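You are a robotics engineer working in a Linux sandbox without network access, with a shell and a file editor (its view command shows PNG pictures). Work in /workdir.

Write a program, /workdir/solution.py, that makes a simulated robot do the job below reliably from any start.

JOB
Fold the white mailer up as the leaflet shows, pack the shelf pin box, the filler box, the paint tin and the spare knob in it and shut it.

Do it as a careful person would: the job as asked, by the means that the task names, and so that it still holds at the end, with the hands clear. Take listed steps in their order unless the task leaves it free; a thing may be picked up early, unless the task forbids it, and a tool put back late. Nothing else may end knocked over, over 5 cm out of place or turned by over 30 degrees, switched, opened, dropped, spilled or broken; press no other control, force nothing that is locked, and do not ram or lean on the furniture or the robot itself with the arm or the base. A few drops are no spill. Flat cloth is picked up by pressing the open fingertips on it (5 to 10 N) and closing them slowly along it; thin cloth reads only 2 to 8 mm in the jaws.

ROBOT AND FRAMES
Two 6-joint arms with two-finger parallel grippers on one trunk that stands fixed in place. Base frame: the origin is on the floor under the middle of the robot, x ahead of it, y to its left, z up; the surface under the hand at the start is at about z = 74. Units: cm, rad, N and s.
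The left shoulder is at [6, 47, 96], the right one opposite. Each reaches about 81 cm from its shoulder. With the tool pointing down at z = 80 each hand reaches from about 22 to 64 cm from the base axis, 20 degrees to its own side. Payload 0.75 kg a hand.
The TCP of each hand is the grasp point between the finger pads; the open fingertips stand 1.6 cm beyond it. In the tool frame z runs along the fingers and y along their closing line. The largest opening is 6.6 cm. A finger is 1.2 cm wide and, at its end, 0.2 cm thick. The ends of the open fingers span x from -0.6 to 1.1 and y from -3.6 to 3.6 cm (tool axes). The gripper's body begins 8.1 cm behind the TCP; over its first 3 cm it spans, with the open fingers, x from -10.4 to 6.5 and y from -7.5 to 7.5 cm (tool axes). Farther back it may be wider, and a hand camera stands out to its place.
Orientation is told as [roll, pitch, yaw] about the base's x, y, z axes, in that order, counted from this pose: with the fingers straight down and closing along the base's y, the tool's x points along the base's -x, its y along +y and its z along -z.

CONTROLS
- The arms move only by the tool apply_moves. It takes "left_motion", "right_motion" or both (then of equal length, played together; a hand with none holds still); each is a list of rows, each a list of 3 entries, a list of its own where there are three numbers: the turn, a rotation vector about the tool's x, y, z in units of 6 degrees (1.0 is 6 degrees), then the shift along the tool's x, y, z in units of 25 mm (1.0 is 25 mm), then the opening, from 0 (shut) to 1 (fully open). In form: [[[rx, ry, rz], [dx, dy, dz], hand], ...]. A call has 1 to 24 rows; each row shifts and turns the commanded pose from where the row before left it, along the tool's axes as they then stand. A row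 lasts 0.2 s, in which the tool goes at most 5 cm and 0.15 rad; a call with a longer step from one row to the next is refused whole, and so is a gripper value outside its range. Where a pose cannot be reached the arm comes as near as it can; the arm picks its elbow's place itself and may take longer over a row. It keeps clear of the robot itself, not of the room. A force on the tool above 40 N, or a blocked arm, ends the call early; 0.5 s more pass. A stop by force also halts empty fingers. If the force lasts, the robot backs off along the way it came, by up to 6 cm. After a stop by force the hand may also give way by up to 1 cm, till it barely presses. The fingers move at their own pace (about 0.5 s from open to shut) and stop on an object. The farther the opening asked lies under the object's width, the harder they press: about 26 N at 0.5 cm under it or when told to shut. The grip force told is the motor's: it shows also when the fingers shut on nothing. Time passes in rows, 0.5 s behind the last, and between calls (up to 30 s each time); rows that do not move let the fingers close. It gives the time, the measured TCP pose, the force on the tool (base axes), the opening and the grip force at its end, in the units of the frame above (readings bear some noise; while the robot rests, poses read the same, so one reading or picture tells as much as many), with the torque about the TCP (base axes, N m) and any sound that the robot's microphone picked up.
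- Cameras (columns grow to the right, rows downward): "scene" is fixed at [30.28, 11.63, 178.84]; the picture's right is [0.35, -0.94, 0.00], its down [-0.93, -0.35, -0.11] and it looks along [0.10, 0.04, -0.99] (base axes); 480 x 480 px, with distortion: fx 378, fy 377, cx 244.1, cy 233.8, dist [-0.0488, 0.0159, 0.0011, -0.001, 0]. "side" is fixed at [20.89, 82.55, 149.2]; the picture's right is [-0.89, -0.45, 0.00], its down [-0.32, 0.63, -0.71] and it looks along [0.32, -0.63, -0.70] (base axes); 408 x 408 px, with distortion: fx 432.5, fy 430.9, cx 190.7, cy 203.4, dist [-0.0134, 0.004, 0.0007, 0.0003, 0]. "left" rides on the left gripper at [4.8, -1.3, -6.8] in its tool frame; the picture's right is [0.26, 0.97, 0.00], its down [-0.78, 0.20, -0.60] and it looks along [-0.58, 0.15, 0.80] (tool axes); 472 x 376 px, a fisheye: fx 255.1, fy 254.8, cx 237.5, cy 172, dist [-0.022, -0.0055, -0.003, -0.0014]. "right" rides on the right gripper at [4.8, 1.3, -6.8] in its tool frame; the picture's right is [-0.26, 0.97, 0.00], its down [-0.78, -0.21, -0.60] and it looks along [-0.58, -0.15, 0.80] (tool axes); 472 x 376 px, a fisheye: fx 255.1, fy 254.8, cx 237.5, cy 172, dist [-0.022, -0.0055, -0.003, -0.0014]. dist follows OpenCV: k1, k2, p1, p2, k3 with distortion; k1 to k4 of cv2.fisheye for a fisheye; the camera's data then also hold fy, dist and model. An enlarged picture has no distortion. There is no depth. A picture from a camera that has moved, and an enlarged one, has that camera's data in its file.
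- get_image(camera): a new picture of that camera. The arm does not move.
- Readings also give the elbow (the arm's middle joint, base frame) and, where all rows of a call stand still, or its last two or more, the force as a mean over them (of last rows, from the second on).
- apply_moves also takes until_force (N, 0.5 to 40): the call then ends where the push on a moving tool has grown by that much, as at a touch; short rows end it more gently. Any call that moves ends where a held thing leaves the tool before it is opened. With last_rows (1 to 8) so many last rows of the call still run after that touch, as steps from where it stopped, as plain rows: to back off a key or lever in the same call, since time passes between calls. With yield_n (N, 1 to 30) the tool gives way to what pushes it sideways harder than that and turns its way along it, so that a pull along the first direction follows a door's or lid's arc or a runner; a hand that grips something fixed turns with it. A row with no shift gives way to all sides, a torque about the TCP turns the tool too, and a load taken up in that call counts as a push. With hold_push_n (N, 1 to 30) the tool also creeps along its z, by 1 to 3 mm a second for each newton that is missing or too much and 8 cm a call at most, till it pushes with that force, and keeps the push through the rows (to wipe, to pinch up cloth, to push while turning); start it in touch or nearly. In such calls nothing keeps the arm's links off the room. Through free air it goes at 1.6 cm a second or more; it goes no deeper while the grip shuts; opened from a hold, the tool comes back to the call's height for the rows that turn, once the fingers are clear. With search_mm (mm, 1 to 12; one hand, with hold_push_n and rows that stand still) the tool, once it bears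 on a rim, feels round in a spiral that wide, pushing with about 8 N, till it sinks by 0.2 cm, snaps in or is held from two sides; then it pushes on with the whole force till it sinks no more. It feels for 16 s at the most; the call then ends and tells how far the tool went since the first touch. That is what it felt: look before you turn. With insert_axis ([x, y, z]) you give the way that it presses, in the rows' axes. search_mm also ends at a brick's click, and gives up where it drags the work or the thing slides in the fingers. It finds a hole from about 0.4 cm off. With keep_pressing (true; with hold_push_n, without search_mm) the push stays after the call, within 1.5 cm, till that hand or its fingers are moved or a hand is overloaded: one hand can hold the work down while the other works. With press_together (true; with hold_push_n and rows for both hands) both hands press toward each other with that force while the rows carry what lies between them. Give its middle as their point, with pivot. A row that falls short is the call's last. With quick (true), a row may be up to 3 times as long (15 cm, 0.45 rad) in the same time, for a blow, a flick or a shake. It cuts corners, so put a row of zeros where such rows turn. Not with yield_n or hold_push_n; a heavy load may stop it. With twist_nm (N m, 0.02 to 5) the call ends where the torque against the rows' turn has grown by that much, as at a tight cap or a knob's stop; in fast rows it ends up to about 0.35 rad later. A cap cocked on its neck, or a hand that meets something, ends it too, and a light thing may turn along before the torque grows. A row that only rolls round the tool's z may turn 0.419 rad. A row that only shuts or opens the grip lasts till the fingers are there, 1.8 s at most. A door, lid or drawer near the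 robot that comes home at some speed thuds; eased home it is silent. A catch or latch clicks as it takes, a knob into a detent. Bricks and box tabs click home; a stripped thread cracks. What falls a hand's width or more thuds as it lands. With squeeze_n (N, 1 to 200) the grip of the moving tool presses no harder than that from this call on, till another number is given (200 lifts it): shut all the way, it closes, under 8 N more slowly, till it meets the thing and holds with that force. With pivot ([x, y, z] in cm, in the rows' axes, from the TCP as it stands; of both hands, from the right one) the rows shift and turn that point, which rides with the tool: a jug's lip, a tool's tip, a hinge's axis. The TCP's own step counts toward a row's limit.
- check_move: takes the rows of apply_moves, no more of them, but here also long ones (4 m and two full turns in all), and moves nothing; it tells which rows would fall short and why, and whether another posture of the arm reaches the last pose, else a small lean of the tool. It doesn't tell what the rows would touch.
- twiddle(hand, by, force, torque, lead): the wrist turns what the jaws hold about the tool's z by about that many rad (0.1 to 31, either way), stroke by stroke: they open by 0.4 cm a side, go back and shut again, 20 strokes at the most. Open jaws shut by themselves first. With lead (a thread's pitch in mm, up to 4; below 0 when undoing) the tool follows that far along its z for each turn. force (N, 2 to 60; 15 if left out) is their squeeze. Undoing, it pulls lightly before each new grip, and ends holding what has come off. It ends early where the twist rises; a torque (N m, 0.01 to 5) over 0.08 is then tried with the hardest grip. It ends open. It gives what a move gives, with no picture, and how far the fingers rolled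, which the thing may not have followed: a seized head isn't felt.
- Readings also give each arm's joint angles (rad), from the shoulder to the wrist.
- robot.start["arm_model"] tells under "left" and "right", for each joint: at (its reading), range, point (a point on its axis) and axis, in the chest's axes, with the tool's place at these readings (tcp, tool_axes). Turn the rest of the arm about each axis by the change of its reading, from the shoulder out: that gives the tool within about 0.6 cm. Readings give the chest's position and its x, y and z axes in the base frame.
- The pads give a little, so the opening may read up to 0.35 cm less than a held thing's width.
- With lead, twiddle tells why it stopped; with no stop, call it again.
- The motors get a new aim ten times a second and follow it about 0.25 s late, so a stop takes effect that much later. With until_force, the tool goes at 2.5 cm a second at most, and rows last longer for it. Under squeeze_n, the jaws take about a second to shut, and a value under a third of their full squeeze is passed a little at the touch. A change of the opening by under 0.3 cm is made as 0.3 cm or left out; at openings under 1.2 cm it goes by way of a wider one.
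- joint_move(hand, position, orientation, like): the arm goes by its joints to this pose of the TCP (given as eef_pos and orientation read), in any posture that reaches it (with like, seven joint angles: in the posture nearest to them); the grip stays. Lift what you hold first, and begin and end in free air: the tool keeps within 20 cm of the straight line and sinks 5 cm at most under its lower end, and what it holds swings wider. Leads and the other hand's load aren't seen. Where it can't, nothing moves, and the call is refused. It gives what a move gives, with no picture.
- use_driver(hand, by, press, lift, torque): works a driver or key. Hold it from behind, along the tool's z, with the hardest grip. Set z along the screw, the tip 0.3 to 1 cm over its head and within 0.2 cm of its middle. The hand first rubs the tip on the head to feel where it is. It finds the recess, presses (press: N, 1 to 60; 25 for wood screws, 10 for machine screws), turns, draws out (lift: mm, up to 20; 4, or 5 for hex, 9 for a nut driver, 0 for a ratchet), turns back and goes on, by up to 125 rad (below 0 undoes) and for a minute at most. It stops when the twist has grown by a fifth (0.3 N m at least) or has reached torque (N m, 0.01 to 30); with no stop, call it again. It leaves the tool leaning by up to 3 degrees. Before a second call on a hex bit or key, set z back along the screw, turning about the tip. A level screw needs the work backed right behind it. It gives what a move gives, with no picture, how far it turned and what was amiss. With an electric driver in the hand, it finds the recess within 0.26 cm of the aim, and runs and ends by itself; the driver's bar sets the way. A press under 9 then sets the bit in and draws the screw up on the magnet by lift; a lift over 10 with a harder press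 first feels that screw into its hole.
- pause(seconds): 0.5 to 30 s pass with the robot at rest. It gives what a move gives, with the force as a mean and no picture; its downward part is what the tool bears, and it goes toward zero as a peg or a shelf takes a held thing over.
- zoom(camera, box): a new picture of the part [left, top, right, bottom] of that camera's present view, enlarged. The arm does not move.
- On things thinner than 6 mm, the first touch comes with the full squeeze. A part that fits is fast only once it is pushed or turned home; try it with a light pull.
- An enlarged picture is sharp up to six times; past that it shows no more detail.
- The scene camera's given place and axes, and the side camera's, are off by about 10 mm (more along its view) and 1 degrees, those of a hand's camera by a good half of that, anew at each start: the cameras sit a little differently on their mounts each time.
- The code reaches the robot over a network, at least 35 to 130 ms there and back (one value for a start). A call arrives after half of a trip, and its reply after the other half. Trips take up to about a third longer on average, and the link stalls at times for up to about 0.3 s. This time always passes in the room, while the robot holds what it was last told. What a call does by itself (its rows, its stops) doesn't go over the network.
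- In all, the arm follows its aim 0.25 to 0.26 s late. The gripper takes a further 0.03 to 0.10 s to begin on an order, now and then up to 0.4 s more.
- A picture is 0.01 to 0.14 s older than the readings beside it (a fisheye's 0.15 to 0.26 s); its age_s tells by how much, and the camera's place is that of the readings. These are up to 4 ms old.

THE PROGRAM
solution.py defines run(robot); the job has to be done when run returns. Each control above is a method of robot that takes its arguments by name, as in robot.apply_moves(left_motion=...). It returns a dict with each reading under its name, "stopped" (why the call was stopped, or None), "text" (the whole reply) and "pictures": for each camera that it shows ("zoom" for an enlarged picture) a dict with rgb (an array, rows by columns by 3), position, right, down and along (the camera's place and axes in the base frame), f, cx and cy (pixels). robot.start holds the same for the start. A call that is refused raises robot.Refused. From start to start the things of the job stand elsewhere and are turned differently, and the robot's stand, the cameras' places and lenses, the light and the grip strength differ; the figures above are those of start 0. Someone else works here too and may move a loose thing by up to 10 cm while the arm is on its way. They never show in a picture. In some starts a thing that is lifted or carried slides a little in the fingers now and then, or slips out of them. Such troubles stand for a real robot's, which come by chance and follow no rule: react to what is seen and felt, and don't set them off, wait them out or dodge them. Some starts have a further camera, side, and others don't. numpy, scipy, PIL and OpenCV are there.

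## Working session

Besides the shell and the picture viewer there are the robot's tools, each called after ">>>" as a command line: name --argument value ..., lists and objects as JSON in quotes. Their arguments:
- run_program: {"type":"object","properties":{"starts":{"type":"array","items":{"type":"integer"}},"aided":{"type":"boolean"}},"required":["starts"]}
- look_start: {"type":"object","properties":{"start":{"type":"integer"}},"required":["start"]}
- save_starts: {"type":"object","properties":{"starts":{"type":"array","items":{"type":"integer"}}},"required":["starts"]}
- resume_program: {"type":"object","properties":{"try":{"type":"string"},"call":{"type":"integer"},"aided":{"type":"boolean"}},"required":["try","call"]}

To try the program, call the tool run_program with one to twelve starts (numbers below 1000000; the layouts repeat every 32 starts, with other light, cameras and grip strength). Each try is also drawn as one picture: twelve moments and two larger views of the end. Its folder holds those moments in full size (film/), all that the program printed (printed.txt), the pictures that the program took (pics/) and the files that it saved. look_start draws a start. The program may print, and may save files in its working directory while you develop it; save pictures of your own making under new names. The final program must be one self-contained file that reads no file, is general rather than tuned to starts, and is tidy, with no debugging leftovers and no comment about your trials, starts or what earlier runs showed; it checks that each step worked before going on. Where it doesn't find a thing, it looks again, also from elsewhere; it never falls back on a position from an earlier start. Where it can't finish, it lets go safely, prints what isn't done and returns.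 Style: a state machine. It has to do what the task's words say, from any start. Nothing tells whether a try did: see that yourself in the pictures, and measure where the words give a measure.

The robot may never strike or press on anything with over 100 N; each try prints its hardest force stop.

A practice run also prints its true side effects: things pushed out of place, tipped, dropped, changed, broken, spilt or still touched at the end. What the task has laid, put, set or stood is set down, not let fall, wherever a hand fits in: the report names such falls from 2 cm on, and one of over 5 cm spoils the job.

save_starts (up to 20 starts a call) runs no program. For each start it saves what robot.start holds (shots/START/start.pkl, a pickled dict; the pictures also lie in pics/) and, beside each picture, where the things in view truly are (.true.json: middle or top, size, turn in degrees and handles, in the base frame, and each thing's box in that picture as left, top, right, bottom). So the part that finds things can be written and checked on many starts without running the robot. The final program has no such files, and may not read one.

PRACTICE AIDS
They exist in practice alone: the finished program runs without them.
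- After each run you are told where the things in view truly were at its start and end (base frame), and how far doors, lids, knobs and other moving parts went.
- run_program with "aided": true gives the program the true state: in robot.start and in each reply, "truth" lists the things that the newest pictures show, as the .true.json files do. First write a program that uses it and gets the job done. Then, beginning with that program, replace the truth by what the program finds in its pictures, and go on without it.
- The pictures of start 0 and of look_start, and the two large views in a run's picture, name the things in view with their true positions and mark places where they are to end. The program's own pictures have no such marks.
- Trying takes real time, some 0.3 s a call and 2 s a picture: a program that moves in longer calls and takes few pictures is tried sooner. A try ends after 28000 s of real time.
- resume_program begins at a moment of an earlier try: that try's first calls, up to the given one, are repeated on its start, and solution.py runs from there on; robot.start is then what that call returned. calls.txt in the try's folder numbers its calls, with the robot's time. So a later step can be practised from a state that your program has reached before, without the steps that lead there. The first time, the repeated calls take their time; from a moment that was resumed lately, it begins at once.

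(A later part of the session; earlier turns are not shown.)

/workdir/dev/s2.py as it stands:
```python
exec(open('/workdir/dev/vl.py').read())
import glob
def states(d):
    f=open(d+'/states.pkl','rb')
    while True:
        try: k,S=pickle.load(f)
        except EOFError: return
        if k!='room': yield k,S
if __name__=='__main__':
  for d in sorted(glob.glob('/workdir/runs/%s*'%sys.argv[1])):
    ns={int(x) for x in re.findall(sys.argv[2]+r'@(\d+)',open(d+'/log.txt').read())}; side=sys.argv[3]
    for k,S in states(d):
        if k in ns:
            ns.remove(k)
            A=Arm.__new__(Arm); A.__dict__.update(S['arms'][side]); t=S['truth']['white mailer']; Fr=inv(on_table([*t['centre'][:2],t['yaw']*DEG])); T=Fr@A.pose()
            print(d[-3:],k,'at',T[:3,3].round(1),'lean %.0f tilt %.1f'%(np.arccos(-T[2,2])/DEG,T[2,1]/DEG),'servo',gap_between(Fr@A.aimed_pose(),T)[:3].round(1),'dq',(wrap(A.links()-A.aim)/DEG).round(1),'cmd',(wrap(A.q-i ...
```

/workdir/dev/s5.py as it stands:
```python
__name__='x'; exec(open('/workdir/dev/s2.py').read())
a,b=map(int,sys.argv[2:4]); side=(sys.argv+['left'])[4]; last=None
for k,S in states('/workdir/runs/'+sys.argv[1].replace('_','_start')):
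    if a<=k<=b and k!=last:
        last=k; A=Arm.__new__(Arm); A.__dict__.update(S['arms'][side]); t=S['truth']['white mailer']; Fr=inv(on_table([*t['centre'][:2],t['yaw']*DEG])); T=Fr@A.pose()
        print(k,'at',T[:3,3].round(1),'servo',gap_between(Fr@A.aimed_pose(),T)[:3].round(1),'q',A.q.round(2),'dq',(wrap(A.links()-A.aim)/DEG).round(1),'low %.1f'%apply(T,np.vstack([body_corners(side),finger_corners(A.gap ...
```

```bash
cd /workdir && python dev/s5.py 063_8 322 345 right; sed -n 332,343p runs/063_start8/calls.txt | cut -c1-200; for s in 14 5 3; do grep -n -B3 -A3 "click" runs/063_start$s/log.txt | cut -c1-200 | head -24; done
```

```text
322 at [-4.8  1.   6. ] servo [0.2 0.5 0.3] q [ 0.93  1.    1.33  2.27  0.65 -2.47] dq [ 0.4 -0.3  0.1 -0.3 -0.  -0.9] low 2.7 [-4. -4. 23.]
326 at [-4.8  1.   6. ] servo [0.2 0.5 0.3] q [ 0.93  1.    1.33  2.27  0.65 -2.47] dq [ 0.4 -0.3  0.1 -0.3 -0.  -0.9] low 2.7 [-4. -4. 23.]
328 at [-4.8  1.   6. ] servo [0.2 0.5 0.3] q [ 0.93  1.    1.33  2.27  0.65 -2.47] dq [ 0.4 -0.3  0.1 -0.3 -0.  -0.9] low 2.7 [-4. -4. 23.]
330 at [-4.8  1.   6. ] servo [0.2 0.5 0.3] q [ 0.93  1.    1.33  2.27  0.65 -2.47] dq [ 0.4 -0.3  0.1 -0.3 -0.  -0.9] low 2.7 [-4. -4. 23.]
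332 at [-4.8  1.   6. ] servo [0.2 0.5 0.3] q [ 0.93  1.    1.33  2.27  0.65 -2.47] dq [ 0.4 -0.3  0.1 -0.3 -0.  -0.9] low 2.7 [-4. -4. 23.]
336 at [-4.7  0.9  6. ] servo [0.2 0.5 0.3] q [ 0.93  1.    1.33  2.27  0.65 -2.47] dq [ 0.4 -0.3  0.1 -0.3 -0.  -0.9] low 2.7 [-4. -4. 23.]
342 at [-58.7  -8.3  31.2] servo [0. 0. 0.] q [ 0.1  -0.33  1.91  0.11  1.36 -0.06] dq [0. 0. 0. 0. 0. 0.] low 30.8 [-5. -2. -4.]
332 635.8 s get_image
333 638.8 s apply_moves
334 640.1 s apply_moves
335 646.8 s apply_moves
336 646.9 s zoom
337 648.3 s apply_moves
338 649.7 s apply_moves
339 651.2 s apply_moves
340 656.6 s apply_moves
341 657.5 s joint_move
342 657.6 s zoom
343 658.8 s apply_moves
134-  roll 90/90/74@345 gap 2.62 Fz 8 TRUE [35.9, 24.4, 74.1] 80 F=91 B=88? feL=96 beL=95 oL=19 feR=90 beR=90 oR=90 tR=99 iR=51
135-  low@347 gap 3.27 Fz 7 TRUE [35.9, 24.4, 74.1] 80 F=91 B=88? feL=96 beL=95 oL=19 feR=90 beR=90 oR=90 tR=99 iR=56
136-  squeezed@350 gap 0.84 Fz -4 TRUE [35.9, 24.3, 74.2] 80 F=91? B=90 feL=97 beL=94 oL=19 feR=90 beR=90 oR=90 tR=70 iR=110
137:  SOUND 352 heard: click, click
138-  pushed@353 gap 0.95 Fz 11 TRUE [35.9, 24.3, 74.1] 80 F=91? B=90 feL=96 beL=94 oL=19 feR=90 beR=90 oR=90 tR=80 iR=101
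139-  look360l  0.80/157 est [36.  23.9] 80  TRUE [35.9, 24.3, 74.1] 80 F=91 B=90 feL=88? beL=89? oL=19? feR=90 beR=90? oR=90 tR=80 iR=99
140-  look363l  0.72/190 est [35.8 23.9] 80  TRUE [35.9, 24.3, 74.1] 80 F=91 B=90? feL=88 beL=89? oL=19? feR=90 beR=90 oR=90 tR=80 iR=99
--
154-  roll 90/90/74@402 gap 2.78 Fz 4 TRUE [39.8, 18.2, 74.1] -81 feL=89 beL=89 oL=89 tL=98 iL=52
155-  low@404 gap 3.35 Fz 8 TRUE [39.8, 18.2, 74.1] -81 feL=90 beL=90 oL=90 tL=98 iL=55
156-  squeezed@407 gap 0.84 Fz -3 TRUE [39.8, 18.1, 74.1] -81 feL=90 beL=90 oL=90 tL=70 iL=111
157:  SOUND 409 heard: click, click
158-  pushed@410 gap 0.89 Fz 31 TRUE [39.8, 18.1, 74.1] -80 feL=90 beL=90 oL=90 tL=80 iL=101
159-  look417l  0.73/200 est [39.5 17.8] -79 tL=83~10 TRUE [39.4, 17.9, 74.1] -79 feL=90 beL=90 oL=90 tL=80 iL=100
160-  look420l  0.74/180 est [39.6 17.7] -79 tL=83~10 TRUE [39.4, 17.9, 74.1] -79 feL=90 beL=90 oL=90 tL=80 iL=100
126-  roll 90/90/74@325 gap 2.54 Fz 5 TRUE [30.9, 23.7, 74.1] 90 F=90 B=86? feL=94 beL=85 oL=19 feR=91 beR=91 oR=90 tR=99 iR=55
127-  low@327 gap 3.33 Fz 4 TRUE [30.9, 23.7, 74.1] 90 F=90 B=86? feL=94 beL=85 oL=19 feR=90 beR=91 oR=90 tR=99 iR=56
128-  squeezed@330 gap 0.83 Fz -4 TRUE [30.9, 23.7, 74.2] 90 F=91 B=86? feL=95 beL=85 oL=19 feR=90 beR=90 oR=90 tR=72 iR=108
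129:  SOUND 332 heard: click, click
130-  pushed@333 gap 0.91 Fz 12 TRUE [30.9, 23.7, 74.1] 90 F=91 B=86? feL=95 beL=85 oL=19 feR=90 beR=90 oR=90 tR=80 iR=101
131-  look340l  0.70/132 est [32.  23.6] 90  TRUE [30.9, 23.7, 74.1] 90 F=91 B=88 feL=90? beL=84? oL=19? feR=90 beR=90 oR=90 tR=81 iR=98
132-  look343l  0.76/159 est [32.  23.5] 90  TRUE [30.9, 23.7, 74.1] 90 F=91 B=88 feL=90? beL=84? oL=19? feR=90? beR=90 oR=90 tR=81 iR=98
--
146-  roll 90/90/74@385 gap 2.70 Fz 6 TRUE [36.6, 21.9, 74.1] -81 feL=90 beL=90 oL=90 tL=99 iL=49
147-  low@387 gap 3.39 Fz 9 TRUE [36.6, 21.9, 74.1] -81 feL=90 beL=90 oL=90 tL=99 iL=53
148-  squeezed@390 gap 0.86 Fz -3 TRUE [36.6, 21.8, 74.2] -81 feL=90 beL=90 oL=90 tL=71 iL=109
149:  SOUND 392 heard: click, click
150-  pushed@393 gap 0.91 Fz 24 TRUE [36.6, 21.8, 74.1] -81 feL=90 beL=90 oL=90 tL=80 iL=100
151-  look402l  0.62/141 est [37.5 21.5] -80 beL=83~3 TRUE [36.3, 21.5, 74.1] -80 feL=90 beL=90 oL=90 tL=80 iL=99
152-  look405l  0.75/175 est [37.6 21.6] -80  TRUE [36.3, 21.5, 74.1] -80 feL=90 beL=90? oL=90 tL=80 iL=99
142-  roll 90/90/74@389 gap 2.64 Fz 7 TRUE [40.1, 15.8, 74.1] -99 F=88 B=88? feL=90 beL=90 oL=90 tL=99 iL=54 feR=87 beR=88 oR=19
143-  low@391 gap 3.36 Fz 13 TRUE [40.1, 15.8, 74.1] -99 F=88 B=88? feL=90 beL=90 oL=90 tL=99 iL=55 feR=87 beR=88 oR=19
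144-  TEXT 392 stopped in row 7 (left hand): the held thing left the tool; the commanded pose is now the measured one
145:  SOUND 392 heard: click, click
146-  squeezed@395 gap 0.84 Fz -0 TRUE [40.1, 15.8, 74.2] -100 F=88 B=88? feL=90 beL=90 oL=90 tL=80 iL=100 feR=88 beR=88 oR=19
147-Trouble while closing the sides: the right hand did not arrive
148:   at travel < park < release < click < roll < close_sides < step Trouble
149-  trouble@402 gap 3.05 Fz -3 TRUE [40.0, 15.8, 74.1] -99 F=88 B=89 feL=90 beL=90 oL=90 tL=80 iL=99 feR=88? beR=88? oR=19?
150-STATE close_sides t=755 n=402 cpu=82 wall=1636
151-  look408l  0.63/233 est [39.9 16.2] -99 beL=86~3 tL=40~15 iL=47~15 TRUE [40.0, 15.8, 74.1] -99 F=88 B=89 feL=90 beL=90 oL=90 tL=80 iL=99 feR=88? beR=88? oR=19?
--
171-  squeezed@472 gap 0.84 Fz -5 TRUE [40.3, 15.6, 74.2] -98 F=91 B=89? feL=90 beL=90 oL=90 tL=87 iL=94 feR=88 beR=91 wR=-4 oR=19
172-  pushed@475 gap 0.91 Fz 23 TRUE [40.3, 15.7, 74.1] -98 F=91 B=89? feL=90 beL=90 oL=90 tL=87 iL=94 feR=88 beR=89 wR=-4 oR=19
173-Trouble while closing the sides: the right hand did not arrive
174:   at travel < park < release < click < roll < close_sides < step Trouble
175-  trouble@482 gap 3.00 Fz -5 TRUE [40.6, 15.3, 74.1] -97 F=90 B=89 feL=90 beL=90 oL=90 tL=87 iL=93 feR=88? beR=89? oR=19?
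176-STATE close_sides t=890 n=482 cpu=125 wall=1974
177-  look488l  0.72/203 est [39.9 15.6] -96 oL=96~5 tL=2~15 iL=-2~15 TRUE [40.6, 15.3, 74.1] -97 F=90 B=89? feL=90 beL=90 oL=90 tL=87 iL=93 feR=88? beR=89? oR=19?
--
205-  roll 90/90/74@573 gap 2.52 Fz 33 TRUE [48.5, 12.3, 74.1] -107 F=88 B=89? feL=91 beL=91 oL=90 tL=87 iL=92 feR=87 beR=85 oR=19
206-  TEXT 574 stopped in row 2 (left hand): the force on the tool passed its limit at 42 N (the readings are from after the stop); the commanded pose is now the measured one
207-Trouble while closing the sides: stopped in row 2 (left hand): the force on the tool passed its limit at 42 N (the readings are from after the stop); the commanded pose is now the measured one
208:   at play < follow < trace < trace < click < roll < close_sides Trouble
209-  trouble@575 gap 3.00 Fz 1 TRUE [48.6, 12.2, 74.1] -107 F=88 B=89? feL=90 beL=90 oL=90 tL=87 iL=92 feR=87 beR=86 oR=19
```

```bash
cd /workdir && awk '/STATE pack_things/{f=1} f{print}' runs/063_start14/log.txt | grep -v "paint tin NONE$" | cut -c1-190 | sed 's/TRUE//; s/, 74.1\]/]/' | head -150
```

```text
STATE pack_things t=802 n=426 cpu=110 wall=1811
  items430r  | paint e0.18 [ 0.2  0.  -0.1] | spare e0.10 [-0.1 -0.2 -0.1] | filler e0.10 [-0.  -0.3 -0.1] | pin e0.14 [ 0.1 -0.2 -0.1]
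STATE pack_things t=812 n=430 cpu=111 wall=1825
STATE pack_things t=818 n=433 cpu=113 wall=1839
  items436r  | paint e0.34 [-0.2  0.  -0. ]
STATE pack_things t=825 n=436 cpu=113 wall=1849
STATE pack_things t=833 n=439 cpu=115 wall=1863
Trouble while packing the things: the paint tin is not in sight
   at seek < pack < pack_things < step Trouble
  trouble@492 gap 6.59 Fz 3  [39.4, 17.9] -79 
STATE pack_things t=913 n=492 cpu=121 wall=1981
  look496l  0.74/187 est [39.6 17.6] -79   [39.4, 17.9] -79 
Trouble while packing the things: the paint tin is not in sight
   at seek < pack < pack_things < step Trouble
  trouble@550 gap 6.59 Fz 4  [39.4, 17.9] -79 
STATE pack_things t=1000 n=550 cpu=128 wall=2105
  look554l  0.70/171 est [39.4 17.9] -79   [39.4, 17.9] -79 
Trouble while packing the things: the paint tin is not in sight
   at seek < pack < pack_things < step Trouble
  trouble@609 gap 6.59 Fz 3  [39.4, 17.9] -79 
STATE pack_things t=1096 n=609 cpu=135 wall=2238
  look614l FAIL 0.49/104 est [38.5 17. ] -79   [39.4, 17.9] -79 
  look618l  0.63/154 est [39.3 17.6] -78   [39.4, 17.9] -79 
  items664l  | paint e0.38 [-27.2  17.3  -0.2]
STATE pack_things t=1174 n=664 cpu=142 wall=2351
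drag by front to [ 42.  28. -80.]
 stroke front {} w1 m0.27
  look667l  0.59/57 est [39.3 17.6] -79   [39.4, 17.9] -79 
  look674l  0.59/50 est [41.8 28.1] -80   [41.8, 28.4] -80 
STATE pack_things t=1194 n=674 cpu=147 wall=2388
STATE pack_things t=1200 n=678 cpu=148 wall=2398
  items689l  | paint e0.39 [ 0.8 -1.1 -0.1]
STATE pack_things t=1216 n=689 cpu=149 wall=2420
  items692l  | paint e0.37 [ 0.5 -0.8 -0. ]
  taken@696 gap 3.32 Fz 4  [41.8, 28.4] -80 
  look701l  0.76/202 est [42.1 28. ] -80   [41.8, 28.4] -80 
  put@706 gap 4.13 Fz 1  [41.8, 28.4] -80 
STATE pack_things t=1244 n=707 cpu=151 wall=2475
  items712l  | spare e0.05 [ 0.2 -0.1 -0.1]
  taken@716 gap 2.89 Fz 2  [41.8, 28.4] -80 
  look721l  0.78/94 est [41.8 28. ] -80   [41.8, 28.4] -80 
  put@725 gap 3.70 Fz 2  [41.8, 28.4] -80 
STATE pack_things t=1272 n=726 cpu=154 wall=2524
  items730l  | filler e0.05 [ 0.  -0.5 -0. ]
  taken@734 gap 2.38 Fz 3  [41.8, 28.4] -80 
  look739l  0.70/153 est [42.  28.1] -80   [41.8, 28.4] -80 
  put@744 gap 3.13 Fz 1  [41.8, 28.4] -80 
STATE pack_things t=1301 n=745 cpu=156 wall=2582
  items750r  | pin e0.06 [-0.2 -0.2 -0.2]
  taken@755 gap 3.51 Fz 2  [41.8, 28.5] -80 
  TEXT 756 stopped in row 4 (right hand): the held thing left the tool; the commanded pose is now the measured one
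Trouble while packing the things: stopped in row 4 (right hand): the held thing left the tool; the commanded pose is now the measured one
   at play < follow < trace < line < take < pack < pack_things Trouble
  trouble@757 gap 6.56 Fz -4  [41.8, 28.5] -80 
STATE pack_things t=1319 n=757 cpu=157 wall=2610
  look765l  0.74/212 est [42.  28.2] -80   [41.8, 28.5] -80 
  items769r  | pin e0.15 [ 0.  -0.2 -0.1]
STATE pack_things t=1339 n=769 cpu=159 wall=2633
  items773r  | pin e0.08 [-0.3  0.  -0.2]
  taken@778 gap 3.51 Fz 3  [41.8, 28.5] -80 
  put@785 gap 4.32 Fz 2  [41.8, 28.5] -80 
STATE pack_things t=1373 n=786 cpu=160 wall=2690
  items790l  | pin e0.10 [0.  0.  0.2]
  taken@795 gap 3.62 Fz 1  [41.8, 28.5] -80 
  look801l  0.66/116 est [41.7 28.1] -80   [41.8, 28.5] -80 
  put@805 gap 4.32 Fz 0  [41.8, 28.5] -80 
STATE pack_things t=1409 n=806 cpu=161 wall=2764
STATE fold_wings t=1409 n=806 cpu=161 wall=2764
drag by front to [ 36.  18. -80.]
 stroke front {} w1 m0.47
  look812l  0.56/45 est [41.7 28. ] -81   [41.7, 28.5] -80 
  look819l  0.60/50 est [35.5 17.5] -81   [35.5, 18.3] -80 
 stroke wing L {'wL': 92, 'L': -1} w1 m0.23
  look825r  0.68/104 est [35.5 17.8] -81   [35.5, 18.3] -80 
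  held@833 gap 4.24 Fz 11  [35.5, 18.2, 74.2] -81 
  look835l  0.66/79 est [35.8 17.9] -81   [35.5, 18.2, 74.2] -81 
  peak@838 gap 0.00 Fz 1  [35.5, 18.1] -81 L=-4 wL=163
  look842l  0.74/190 est [35.8 17.8] -81   [35.5, 18.1] -81 wL=95
STATE fold_wings t=1479 n=842 cpu=174 wall=2936
drag by front to [38. 20. 60.]
 stroke front {} w1 m0.14
  look849l  0.71/129 est [35.5 17.7] -81   [35.4, 17.9] -81 wL=95
  look857l  0.58/74 est [38.  20.4] 60   [37.9, 20.5] 61 wL=95
 stroke wing R {'wR': 92, 'L': -2} w1 m0.20
  look862r  0.72/113 est [38.1 20.3] 60   [37.9, 20.5] 61 wL=95
  held@871 gap 4.21 Fz 23  [37.9, 20.5] 61 wL=95
  look873l  0.73/85 est [38.2 20.1] 61   [37.9, 20.5] 61 wL=95
  peak@876 gap 0.00 Fz 2  [37.9, 20.5] 61 L=-4 wL=95 wR=160
  look880l  0.62/135 est [38.  20.2] 61   [37.9, 20.5] 61 wL=95 wR=94
STATE fold_wings t=1558 n=880 cpu=183 wall=3133
STATE fold_tuck t=1558 n=880 cpu=183 wall=3133
drag by front to [ 42.  20. 150.]
 stroke front {} w1 m0.51
  look888l FAIL 0.45/18 est [38.  20.2] 61 wL=95~3  [37.2, 20.3] 56 wL=88 wR=94?
Trouble while folding the tuck flap: the mailer is not where it was expected
   at look < reach < reach_ < pinch < drag < drag_ < bring Unseen
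  trouble@889 gap 4.00 Fz 3  [37.2, 20.3] 56 wL=88 wR=94?
STATE fold_tuck t=1580 n=889 cpu=186 wall=3175
  look895l  0.58/138 est [37.1 20. ] 57   [37.2, 20.3] 56 wL=88 wR=94
drag by front to [ 42.  20. 150.]
 stroke front {} w1 m0.55
  look898l  0.65/41 est [37.3 20. ] 56   [37.2, 20.3] 56 wL=88? wR=94
  look905l  0.69/28 est [42.  19.9] 149   [42.0, 19.9] 150 wL=88? wR=94
 stroke tuck {'L': -2, 'T': 62} w1 m0.37
  look909l  0.62/113 est [42.2 19.9] 149   [42.0, 19.9] 150 wL=88 wR=94
  pinched@912 gap 0.19 Fz 2  [42.0, 20.0] 150 T=-2 wL=88 wR=94
  peak@915 gap 0.19 Fz 12  [41.9, 19.8, 74.5] 149 tilt 4 L=2 T=103 wL=88 wR=94
  look921l  0.72/169 est [41.9 19.6] 148   [41.8, 20.0] 149 T=60 wL=88 wR=94
STATE fold_tuck t=1639 n=921 cpu=194 wall=3307
STATE shut_lid t=1639 n=921 cpu=194 wall=3307
 stroke  {'L': 48, 'T': 58} w1 m0.48
  look925l  0.67/65 est [41.9 19.7] 149   [41.8, 20.0] 149 T=60 wL=88 wR=94
  shut 2/63@927 gap 6.59 Fz -0  [41.8, 20.0] 149 L=3 T=66 wL=88 wR=94
  shut 18/114@930 gap 4.02 Fz 2  [41.8, 20.1] 149 L=15 T=114 wL=88 wR=94
  shut 56/124@933 gap 3.65 Fz 4  [41.2, 20.0] 150 L=61 T=120 wL=88 wR=94
  TEXT 934 stopped in row 5 (left hand): the held thing left the tool; the commanded pose is now the measured one
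  shut 75/124@937 gap 3.62 Fz 6  [41.1, 19.3] 148 L=75 T=110 wL=89 wR=94
  shut 75/100@940 gap 5.16 Fz -2  [41.1, 19.3] 148 L=76 T=100 wL=89 wR=94
  shut 90/90@943 gap 6.59 Fz 5  [41.3, 19.4] 148 L=91 T=88 wL=89 wR=94
  pressed@945 gap 6.59 Fz 24  [41.3, 19.4] 148 L=91 T=88 wL=89 wR=94
  look949l  0.78/179 est [41.  19.3] 149   [40.9, 19.7] 148 L=91 T=88 wL=89 wR=94
STATE shut_lid t=1674 n=949 cpu=198 wall=3396
The mailer is folded, packed and shut.
  end@951 gap 6.59 Fz 4  [40.9, 19.7] 148 L=91 T=88 wL=89? wR=94
END t=1680 cpu=199 wall=3403
```

```bash
cd /workdir && cat src/75_pack.py
```

```text
# ---------------------------------------------------------------- the things to pack

GROUND = TABLE + .3    # about where things stand: on the table, in the tray or in the mailer
WOOD = np.array([1.15, .97, .72])    # the table's colour in white light
COMPASS = np.c_[np.cos(np.arange(24) * 15 * DEG), np.sin(np.arange(24) * 15 * DEG)]


def tints(picture, camera, clear, bare):
    """How warm, how green and how bright each pixel is, gauged by the wood at the bare points of the table."""
    rgb = cv2.GaussianBlur(picture['rgb'].astype(np.float32), (0, 0), 1.2)
    pixels = 6 * np.unique(np.round(project(picture, camera, bare[np.linalg.norm(bare - camera[:3, 3], axis=1) < 55]) / 6), axis=0)
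    wood = np.vstack([sample(rgb, pixels)[sample(clear, pixels) > .99], 200 * WOOD]) + 1
    wood = wood[wood[:, 0] > .6 * np.percentile(wood[:, 0], 80)]
    rgb = np.log(rgb / np.median(wood[np.argsort(wood[:, 2] / wood[:, 0])[:len(wood) * 3 // 4 + 1]], 0) * WOOD + .03)
    return rgb[..., 0] - rgb[..., 2], rgb[..., 1] - rgb[..., ::2].mean(2), rgb.mean(2)


class Item:
    """A thing to pack. Its frame lies under its middle, with x along it; sizes lists the ways in which it can lie."""

    def __init__(self, name, sizes, slot, colours, level):
        self.name, self.sizes, self.colours, self.level = name, sizes, colours, level
        self.slot = pose(spin(2, np.pi / 2), (*slot, 2 * HALF))
        self.size, self.frame, self.packed = sizes[0], None, False
        self.last, self.missed = None, []    # where it was seen last, and where a close look did not show it

    @property
    def round(self):
        return self.size[0] == self.size[1]

    def opening(self, grip):
        return min(OPEN, self.size[int(abs(grip[1, 1]) > .5)] + 2.3)

    def fits(self, gap):
        return gap < OPEN - .3 and any(abs(gap - width) < .7 for width in self.size[:2])

    def outline(self, size=None):
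        length, width, height = size or self.size
        ring = COMPASS if length == width else COMPASS / abs(COMPASS).max(1, keepdims=True)
        return np.vstack([np.insert(ring * [length / 2, width / 2], 2, z, 1) for z in (0, height)])

    def turns(self):
        """The turns about the upright that leave its shape as it is."""
        return pose(spin(2, np.arange(0, 360, 20 if self.round else 180) * DEG))

    def grips(self):
        """The hand's possible poses in the thing's frame."""
        turns = [spin(2, turn * DEG) @ spin(0, aside * DEG) @ spin(1, lean * DEG) @ DOWN
                 for turn in range(0, 360, 20 if self.round else 180)
                 for aside in ((0,) if self.round else (-7, 0, 7)) for lean in range(-40, 41, 5)]
        return [pose(R, max(1, self.size[2] - 1.2) * EZ + .4 * R[:, 2]) for R in turns]

    def blobs(self, tint, clear):
        """The pixels of each patch that has this thing's colour."""
        for mask in self.colours(*tint):
            mask = cv2.morphologyEx((mask * clear).astype(np.uint8), cv2.MORPH_CLOSE, disc(3))
            cv2.drawContours(mask, [c for c in cv2.findContours(mask, cv2.RETR_LIST, cv2.CHAIN_APPROX_NONE)[0] if len(c) < 100], -1, 1, 3)
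            count, labels, stats, _ = cv2.connectedComponentsWithStats(opened(mask, 9).astype(np.uint8))
            for k in range(1, count):
                if 120 < stats[k, 4] < 15000 and self.level[0] < np.median(tint[2][labels == k]) < self.level[1]:
                    yield np.argwhere(labels == k)[:, ::-1]

    def find(self, picture, camera, clear, tint, near):
        """Fits the thing's silhouette to each such patch and takes the best and nearest fit, if there is a good one."""
        table, fits = project(picture, camera, GRID).reshape(-1, 2), []
        for blob in self.blobs(tint, clear):
            start = GRID.reshape(-1, 3)[np.linalg.norm(table - blob.mean(0), axis=1).argmin()]
            extent, scale = (blob @ COMPASS.T).max(0), np.linalg.norm(start - camera[:3, 3]) / picture['f']
            if not .3 < len(blob) * scale ** 2 / (self.sizes[0][0] * self.sizes[0][1]) < 2.2:
                continue
            for size, yaw in itertools.product(self.sizes, (0, .8, 1.6, 2.4)):
                def frame(z):
                    return pose(spin(2, yaw + z[2]), (start[0] + z[0], start[1] + z[1], GROUND + z[3]))

                def misfit(z):
                    pixels = project(picture, camera, apply(frame(z), self.outline(size)))
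                    return np.r_[((pixels @ COMPASS.T).max(0) + z[4] - extent) * scale, 1.5 * z[3], .3 * z[4]]
                fit = least_squares(misfit, np.zeros(5), max_nfev=15)
                odd = (.12 * (size != self.sizes[0]) + .006 * np.linalg.norm(start[:2] - near[:2])
                       + .15 * sum(np.linalg.norm(start[:2] - place) < 3 for place in self.missed))
                fits.append((np.sqrt(fit.cost / 12) + odd, size, frame(fit.x)))
        error, size, frame = min(fits, key=lambda fit: fit[0], default=(np.inf, None, None))
        if error < .4:
            self.size, self.frame, self.last, self.error = size, frame, frame[:3, 3], error
        return error < .4


class Knob(Item):
    """Stands on its wide head, with its narrow foot up."""

    def outline(self, size=None):
        points = super().outline(size)
        if (size or self.size) == self.sizes[0]:
            points = np.where(points[:, 2:] > 0, points * [.57, .57, 1], points + .55 * EZ)
        return points

    def fits(self, gap):
        return .7 < gap < 3.5


def make_items():
    def plain(warm, green, level):
        return (warm > np.where(level > -.3, -.22, -.14)) & (abs(green) < .12) & ((warm < .32) | (level < -1.5))

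    return [Item('paint tin', [(3.5, 3.5, 2.2), (3.5, 2.2, 3.5)], (-.6, -1.3), lambda *c: [plain(*c)], (-.75, 9)),
            Knob('spare knob', [(3, 3, 2.2), (2.8, 2.2, 2.7)], (-.6, 2.4), lambda *c: [plain(*c), plain(*c) & (c[2] < -1.3)], (-9, -.75)),
            Item('filler box', [(7.2, 2.4, 1.8), (7.2, 1.8, 2.4)], (-4.2, .4), lambda warm, green, _: [warm - 4 * green > .6], (-9, 9)),
            Item('shelf pin box', [(5.2, 3.6, 2), (5.2, 2, 3.6)], (3.6, .5), lambda _, green, __: [green > .17], (-9, 9))]


def lean_of(grip):
    return tuple(grip[2, :2].round(2))


def pick_poses(frames, grip):
    """Where the hand looks from, where it grips and how far it lifts."""
    at = frames @ grip
    return np.stack([at @ shift(z=-6.5), at, shift(z=7) @ at], -3)


class Packer(Folder):

    def __init__(self, robot):
        super().__init__(robot)
        self.items = make_items()
        self.carried = None    # the hand's side, the thing and where it was gripped

    def place_strokes(self, item, side):
        """The ways in which a hand can lower the thing into its slot."""
        others = [apply(other.slot, other.outline()) for other in self.items if other.packed]
        strokes, gap = [], item.size[1] + .5
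        for grip in item.grips():
            T = shift(z=.2) @ item.slot @ grip
            stroke = Stroke([shift(0, -5, 10) @ T, shift(z=7.5) @ T, T], gap, self.box.angles, ('floor',), grip=grip)
            stroke.ease = min([stroke.clearance(side) - .3] + [finger_distance(apply(inv(T), p), gap).min() + .5 for p in others])
            if stroke.ease > 0:
                strokes.append(stroke)
        return strokes

    def clutter(self, item):
        """Points on everything around the thing."""
        rim = along_lines([np.vstack([TRAY, TRAY[:1]])[:, :2] * .97], 1)[0] + 1.25 * EZ
        return np.vstack([apply(on_table(self.room.tray), rim), self.room.tall[self.room.tall[:, 1] < 30], apply(self.box.frame, card(self.box.angles)[::3])]
                         + [apply(other.frame, other.outline()[::2]) for other in self.items if other is not item and other.frame is not None])

    def pick_ease(self, arm, item, frames, grip, clutter):
        """How easily the arm takes the thing so from each of the frames, in each of its turns (negative: not at all)."""
        poses = pick_poses(frames[..., None, :, :] @ item.turns(), grip)
        ease = np.minimum(reach_margin(arm.side, poses, 1) - .03, .25) * 4
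        if (ease > 0).any():
            near = apply(inv(poses[ease > 0, 1]), clutter)
            room = np.minimum(finger_distance(near, item.opening(grip)), body_distance(arm.side, near) - 1).min(-1)
            over = arm_distance(arm.side, inverse(arm.side, poses[ease > 0, :2]), clutter[clutter[:, 2] > TABLE + 5]).min(-1)
            ease[ease > 0] = np.min([ease[ease > 0], room, (over - 1) / 2], 0)
        return ease

    def best_pick(self, arm, item, frame, grip, clutter):
        """The best of those for one frame, and the frame turned to suit."""
        ease = self.pick_ease(arm, item, frame, grip, clutter)
        return ease.max(), frame @ item.turns()[ease.argmax()]

    def place_options(self, arm, item):
        """For each lean of the grip, the arm's easiest way to lower the thing into its slot, and how easy it is."""
        frame = self.box.frame
        options = [(min(4 * (self.margin(arm, stroke, frame) - .03), .3 + stroke.ease), stroke) for stroke in self.place_strokes(item, arm.side)]
        options = sorted([option for option in options if option[0] > 0 and self.is_free(arm, option[1], frame)], key=lambda option: option[0])
        return list({lean_of(stroke.grip): (ease, stroke) for ease, stroke in options}.values())

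    def best_transfer(self, arm, item, options, clutter):
        """The arm's easiest way to pack the thing: its ease, its stroke and the frame to pick from."""
        ways = [(min(ease, pick_ease), stroke, turned) for ease, stroke in options
                for pick_ease, turned in [self.best_pick(arm, item, item.frame, stroke.grip, clutter)]]
        return max(ways, key=lambda way: way[0] + .3 * way[1].ease * (way[0] > 0), default=(-1, None, None))

    def best_relay(self, giver, item, options, clutter):
        """How this arm can set the thing down for the other to pack: the frame to pick from, the grip and that place."""
        for turn in (0, np.pi / 2)[:1 + (item.size[0] < OPEN - 1)]:
            grips = pose(spin(2, turn)) @ list({lean_of(grip): grip for grip in item.grips() if abs(grip[1, 1]) > .999}.values())
            picks = [(ease, frame, grip) for grip in grips for ease, frame in [self.best_pick(giver, item, item.frame, grip, clutter)] if ease > 0]
            if picks and options:
                break
        else:
            return None
        spots = np.meshgrid(np.arange(self.room.front + 6, 52, 2), np.arange(-16, 21, 2), np.arange(0, 1 if item.round else 180, 30) * DEG)
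        places = shift(z=GROUND - TABLE) @ on_table(np.stack(spots, -1).reshape(-1, 3))
        beside = abs(apply(inv(places), clutter[clutter[:, 2] < TABLE + 5])[..., :2]) - np.divide(item.size[:2], 2)
        places = places[np.maximum(*columns(beside)).min(1) > 1.3]
        eases = np.max([np.minimum(ease, self.pick_ease(self.other(giver), item, places, stroke.grip, clutter).max(1))
                        for ease, stroke in options], 0)
        places, eases = places[eases > .1], eases[eases > .1]
        if not len(places):
            return None
        eases = np.array([np.minimum(np.minimum(eases, ease), self.pick_ease(giver, item, places, grip, clutter).max(1)) for ease, _, grip in picks])
        i, k = np.unravel_index((eases + .5 * (eases > 0) * [[abs(grip[2, 2])] for _, _, grip in picks]).argmax(), eases.shape)
        _, frame, grip = picks[i]
        return (frame, grip, self.best_pick(giver, item, places[k], grip, clutter)[1]) if eases[i, k] > 0 else None

    def spot_items(self, arm, items, near):
        """Takes a picture with this hand; gives those of the things that it shows."""
        picture = arm.picture()
        view = picture, arm.pose() @ arm.mount, clear_of_fingers(picture, arm.mount)
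        tint = tints(*view, GRID[(self.room.free > 3) & (abs(GRID[..., 0] - self.room.front - 21) < 18)])
        return [item for item in items if item.find(*view, tint, near)]

    def seek(self, item):
        """Looks for a thing where it was last, in the tray, and all round; one that is nowhere else fell into the mailer."""
        tray = self.room.tray[:2]
        last = tray if item.last is None else item.last[:2]
        for place in [last, tray, *(last + 11 * COMPASS[::4]), self.box.spot[:2], *(last + 24 * COMPASS[2::4])]:
            arm = self.right if place[1] < 6 else self.left
            poses = self.vantages(arm, np.r_[place, TABLE], 29, 34)[0]
            if len(poses):
                self.make_room(arm)
                self.travel(arm, min(poses[:25], key=lambda T: (T @ arm.mount)[2, :3] @ SIGHT), OPEN, 1)
                if item in self.spot_items(arm, [other for other in self.items if other.frame is None and not other.packed], place):
                    return
        item.packed = item.last is not None and self.over_mailer(item.last, 2)
        if not item.packed:
            raise Trouble('the %s is not in sight' % item.name)

    def take(self, arm, item, frame, grip):
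        """Looks at the thing from close by and picks it up; False if it has to be planned for anew."""
        self.make_room(arm)
        for _ in range(4):
            self.travel(arm, pick_poses(frame, grip)[0], OPEN, 1)
            if not self.spot_items(arm, [item], frame[:, 3]):
                item.missed.append(item.frame[:2, 3])
                item.frame = None
                return False
            aimed_at, frame = frame, min(item.frame @ item.turns(), key=lambda F: np.linalg.norm(F[:3, 0] - frame[:3, 0]))
            if np.linalg.norm(gap_between(aimed_at, frame) * [1, 1, 1, 5, 5, 5]) < 1.5:
                break
            if reach_margin(arm.side, pick_poses(frame, grip), 1) < 0:
                return False
        _, at, lifted = pick_poses(frame, grip)
        for T in (at @ shift(z=-2.5), at):
            arm.line(T, item.opening(grip), speed=1.2)
            arm.settle()
        arm.jaws(0, 10, 7)
        item.frame = None
        if not item.fits(arm.gap):
            raise Trouble('the %s is not between the fingers' % item.name)
        arm.gripping, item.offset = True, shift(*(inv(at) @ arm.pose())[:3, 3] * [1, 0, 1])
        self.carried = arm.side, item, at
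        self.note('taken', arm=arm, snap=False)
        arm.line(lifted)
        return True

    def put_down(self, arm, item, poses):
        """Goes down through the poses and lets go, making sure first that the thing is still held."""
        for T, speed in zip(poses[-2:], (2, 1)):
            arm.line(T @ item.offset, speed=speed)
            if not item.fits(arm.gap):
                raise Trouble('the %s has slipped out' % item.name)
            arm.settle()
        arm.gripping, self.carried = False, None
        arm.jaws(arm.gap + .8)
        self.note('put', arm=arm)
        arm.line(shift(z=8) @ arm.aimed_pose())

    def put_back(self):
        """After trouble on the way: sets a thing that is still held down where it came from, or notes where it fell."""
        side, item, at = self.carried
        arm = self.arms[side]
        arm.wait(1)
        item.last, item.missed = arm.pose()[:3, 3], []
        if item.fits(arm.gap):
            arm.resync()
            arm.gripping, item.last = True, at[:3, 3]
            self.travel(arm, shift(z=7) @ at, 0, 1)
            self.put_down(arm, item, [shift(z=7) @ at, at])
        self.carried = None

    def over_mailer(self, point, margin=0.):
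        return within(PANELS['floor'].outline, apply(inv(self.box.frame), [point])[:, :2], -margin)[0]

    def pack(self, item):
        """Takes the thing a step nearer to its slot: finds it, packs it, hands it over or brings the mailer to suit."""
        if item.frame is None:
            return self.seek(item)
        clutter = self.clutter(item)
        options = {arm: self.place_options(arm, item) for arm in self.arms.values()}
        (ease, stroke, frame), arm = max([(self.best_transfer(arm, item, options[arm], clutter), arm) for arm in options],
                                         key=lambda way: way[0][0])
        if ease > 0:
            if self.take(arm, item, frame, stroke.grip):
                self.travel(arm, self.box.frame @ stroke.poses[0], 0, 1)
                self.box.disturb(.4, 1.5)
                if not self.box.look(arm):
                    self.box.disturb(3, 8)
                    self.overview(arm)
                    self.travel(arm, self.box.frame @ stroke.poses[0], 0, 1)
                self.put_down(arm, item, self.box.frame @ stroke.poses)
                item.packed = True
            return
        if self.over_mailer(item.frame[:3, 3]):
            item.slot, item.frame, item.packed = inv(self.box.frame) @ item.frame, None, True
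            return
        for arm in (self.right, self.left):
            way = self.best_relay(arm, item, options[self.other(arm)], clutter)
            if way:
                frame, grip, place = way
                if self.take(arm, item, frame, grip):
                    poses = pick_poses(place, grip)[:0:-1]
                    self.travel(arm, poses[0], 0, 1)
                    self.put_down(arm, item, poses)
                    item.frame = place
                return
        strokes = self.place_strokes(item, 'left')
        self.make_room(self.left)
        worth = self.worth(strokes, self.free_spots()) * (SPOTS[..., 1] > min(self.box.spot[1] + 9, 36))
        self.bring(np.where(worth > .1, 60 * (.35 - worth), np.inf), lambda cell: any(self.possible(strokes, SPOT_FRAMES[cell], .1, .7)))
```

```bash
cd /workdir && cat dev/pk.py; python dev/pk.py 063_14:430,433,436,439,664,692; ls dev
```

```text
# usage: pk.py RUN_startS[:n1,n2,...] ... [size]: pictures taken at these calls side by side -> tmp/pk.png
import sys,glob,cv2,numpy as np,re
ims=[]; size=int(sys.argv[-1]) if sys.argv[-1].isdigit() else 400
for a in sys.argv[1:]:
    if a.isdigit(): continue
    r,ns=a.split(':'); d='/workdir/runs/'+r.replace('_','_start')
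    calls=[l.split() for l in open(d+'/calls.txt') if re.match(r' *\d+ ',l)]
    fs=[f for f in sorted(glob.glob(d+'/pics/*.png'),key=lambda f:int(f.split('/')[-1].split('_')[0])) if '/000_' not in f]
    num=[int(c[0]) for c in calls if c[3] in('zoom','get_image')][-len(fs):]
    for n in map(int,ns.split(',')):
        i=int(np.argmin([abs(k-n) for k in num])); im=cv2.imread(fs[i]); im=cv2.resize(im,(size,size*im.shape[0]//im.shape[1]),interpolation=cv2.INTER_AREA); im=np.vstack([im,np.zeros((size-im.shape[0],size,3),np.uint8)])
        cv2.putText(im,'%s %d'%(r,num[i]),(3,14),0,.5,(0,0,255),1); ims.append(im)
w=min(len(ims),1200//size); ims+=[ims[0]*0]*(-len(ims)%w)
cv2.imwrite('/workdir/tmp/pk.png',np.vstack([np.hstack(ims[i:i+w]) for i in range(0,len(ims),w)]))
all.sh
b.sh
dbg.py
e1.py
e2.py
e3.py
e4.py
e5.py
e6.py
e7.py
ed.py
fake.py
fcal.py
hook.py
i1.py
i2.py
i3.py
i4.py
i5.py
i6.py
lg.sh
lib0.py
lib1.py
mont.py
off.py
p1.py
p2.py
p3.py
p4.py
p5.py
p6.py
pk.py
probe.py
prof.sh
r.sh
s1.py
s2.py
s3.py
s4.py
s5.py
state.py
t1.py
t10.py
t11.py
t12.py
t13.py
t14.py
t15.py
t16.py
t17.py
t18.py
t19.py
t2.py
t3.py
t4.py
t5.py
t6.py
t7.py
t8.py
t9.py
top.py
v1.py
v2.py
v3.py
vis0.py
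vl.py
x1.py
```

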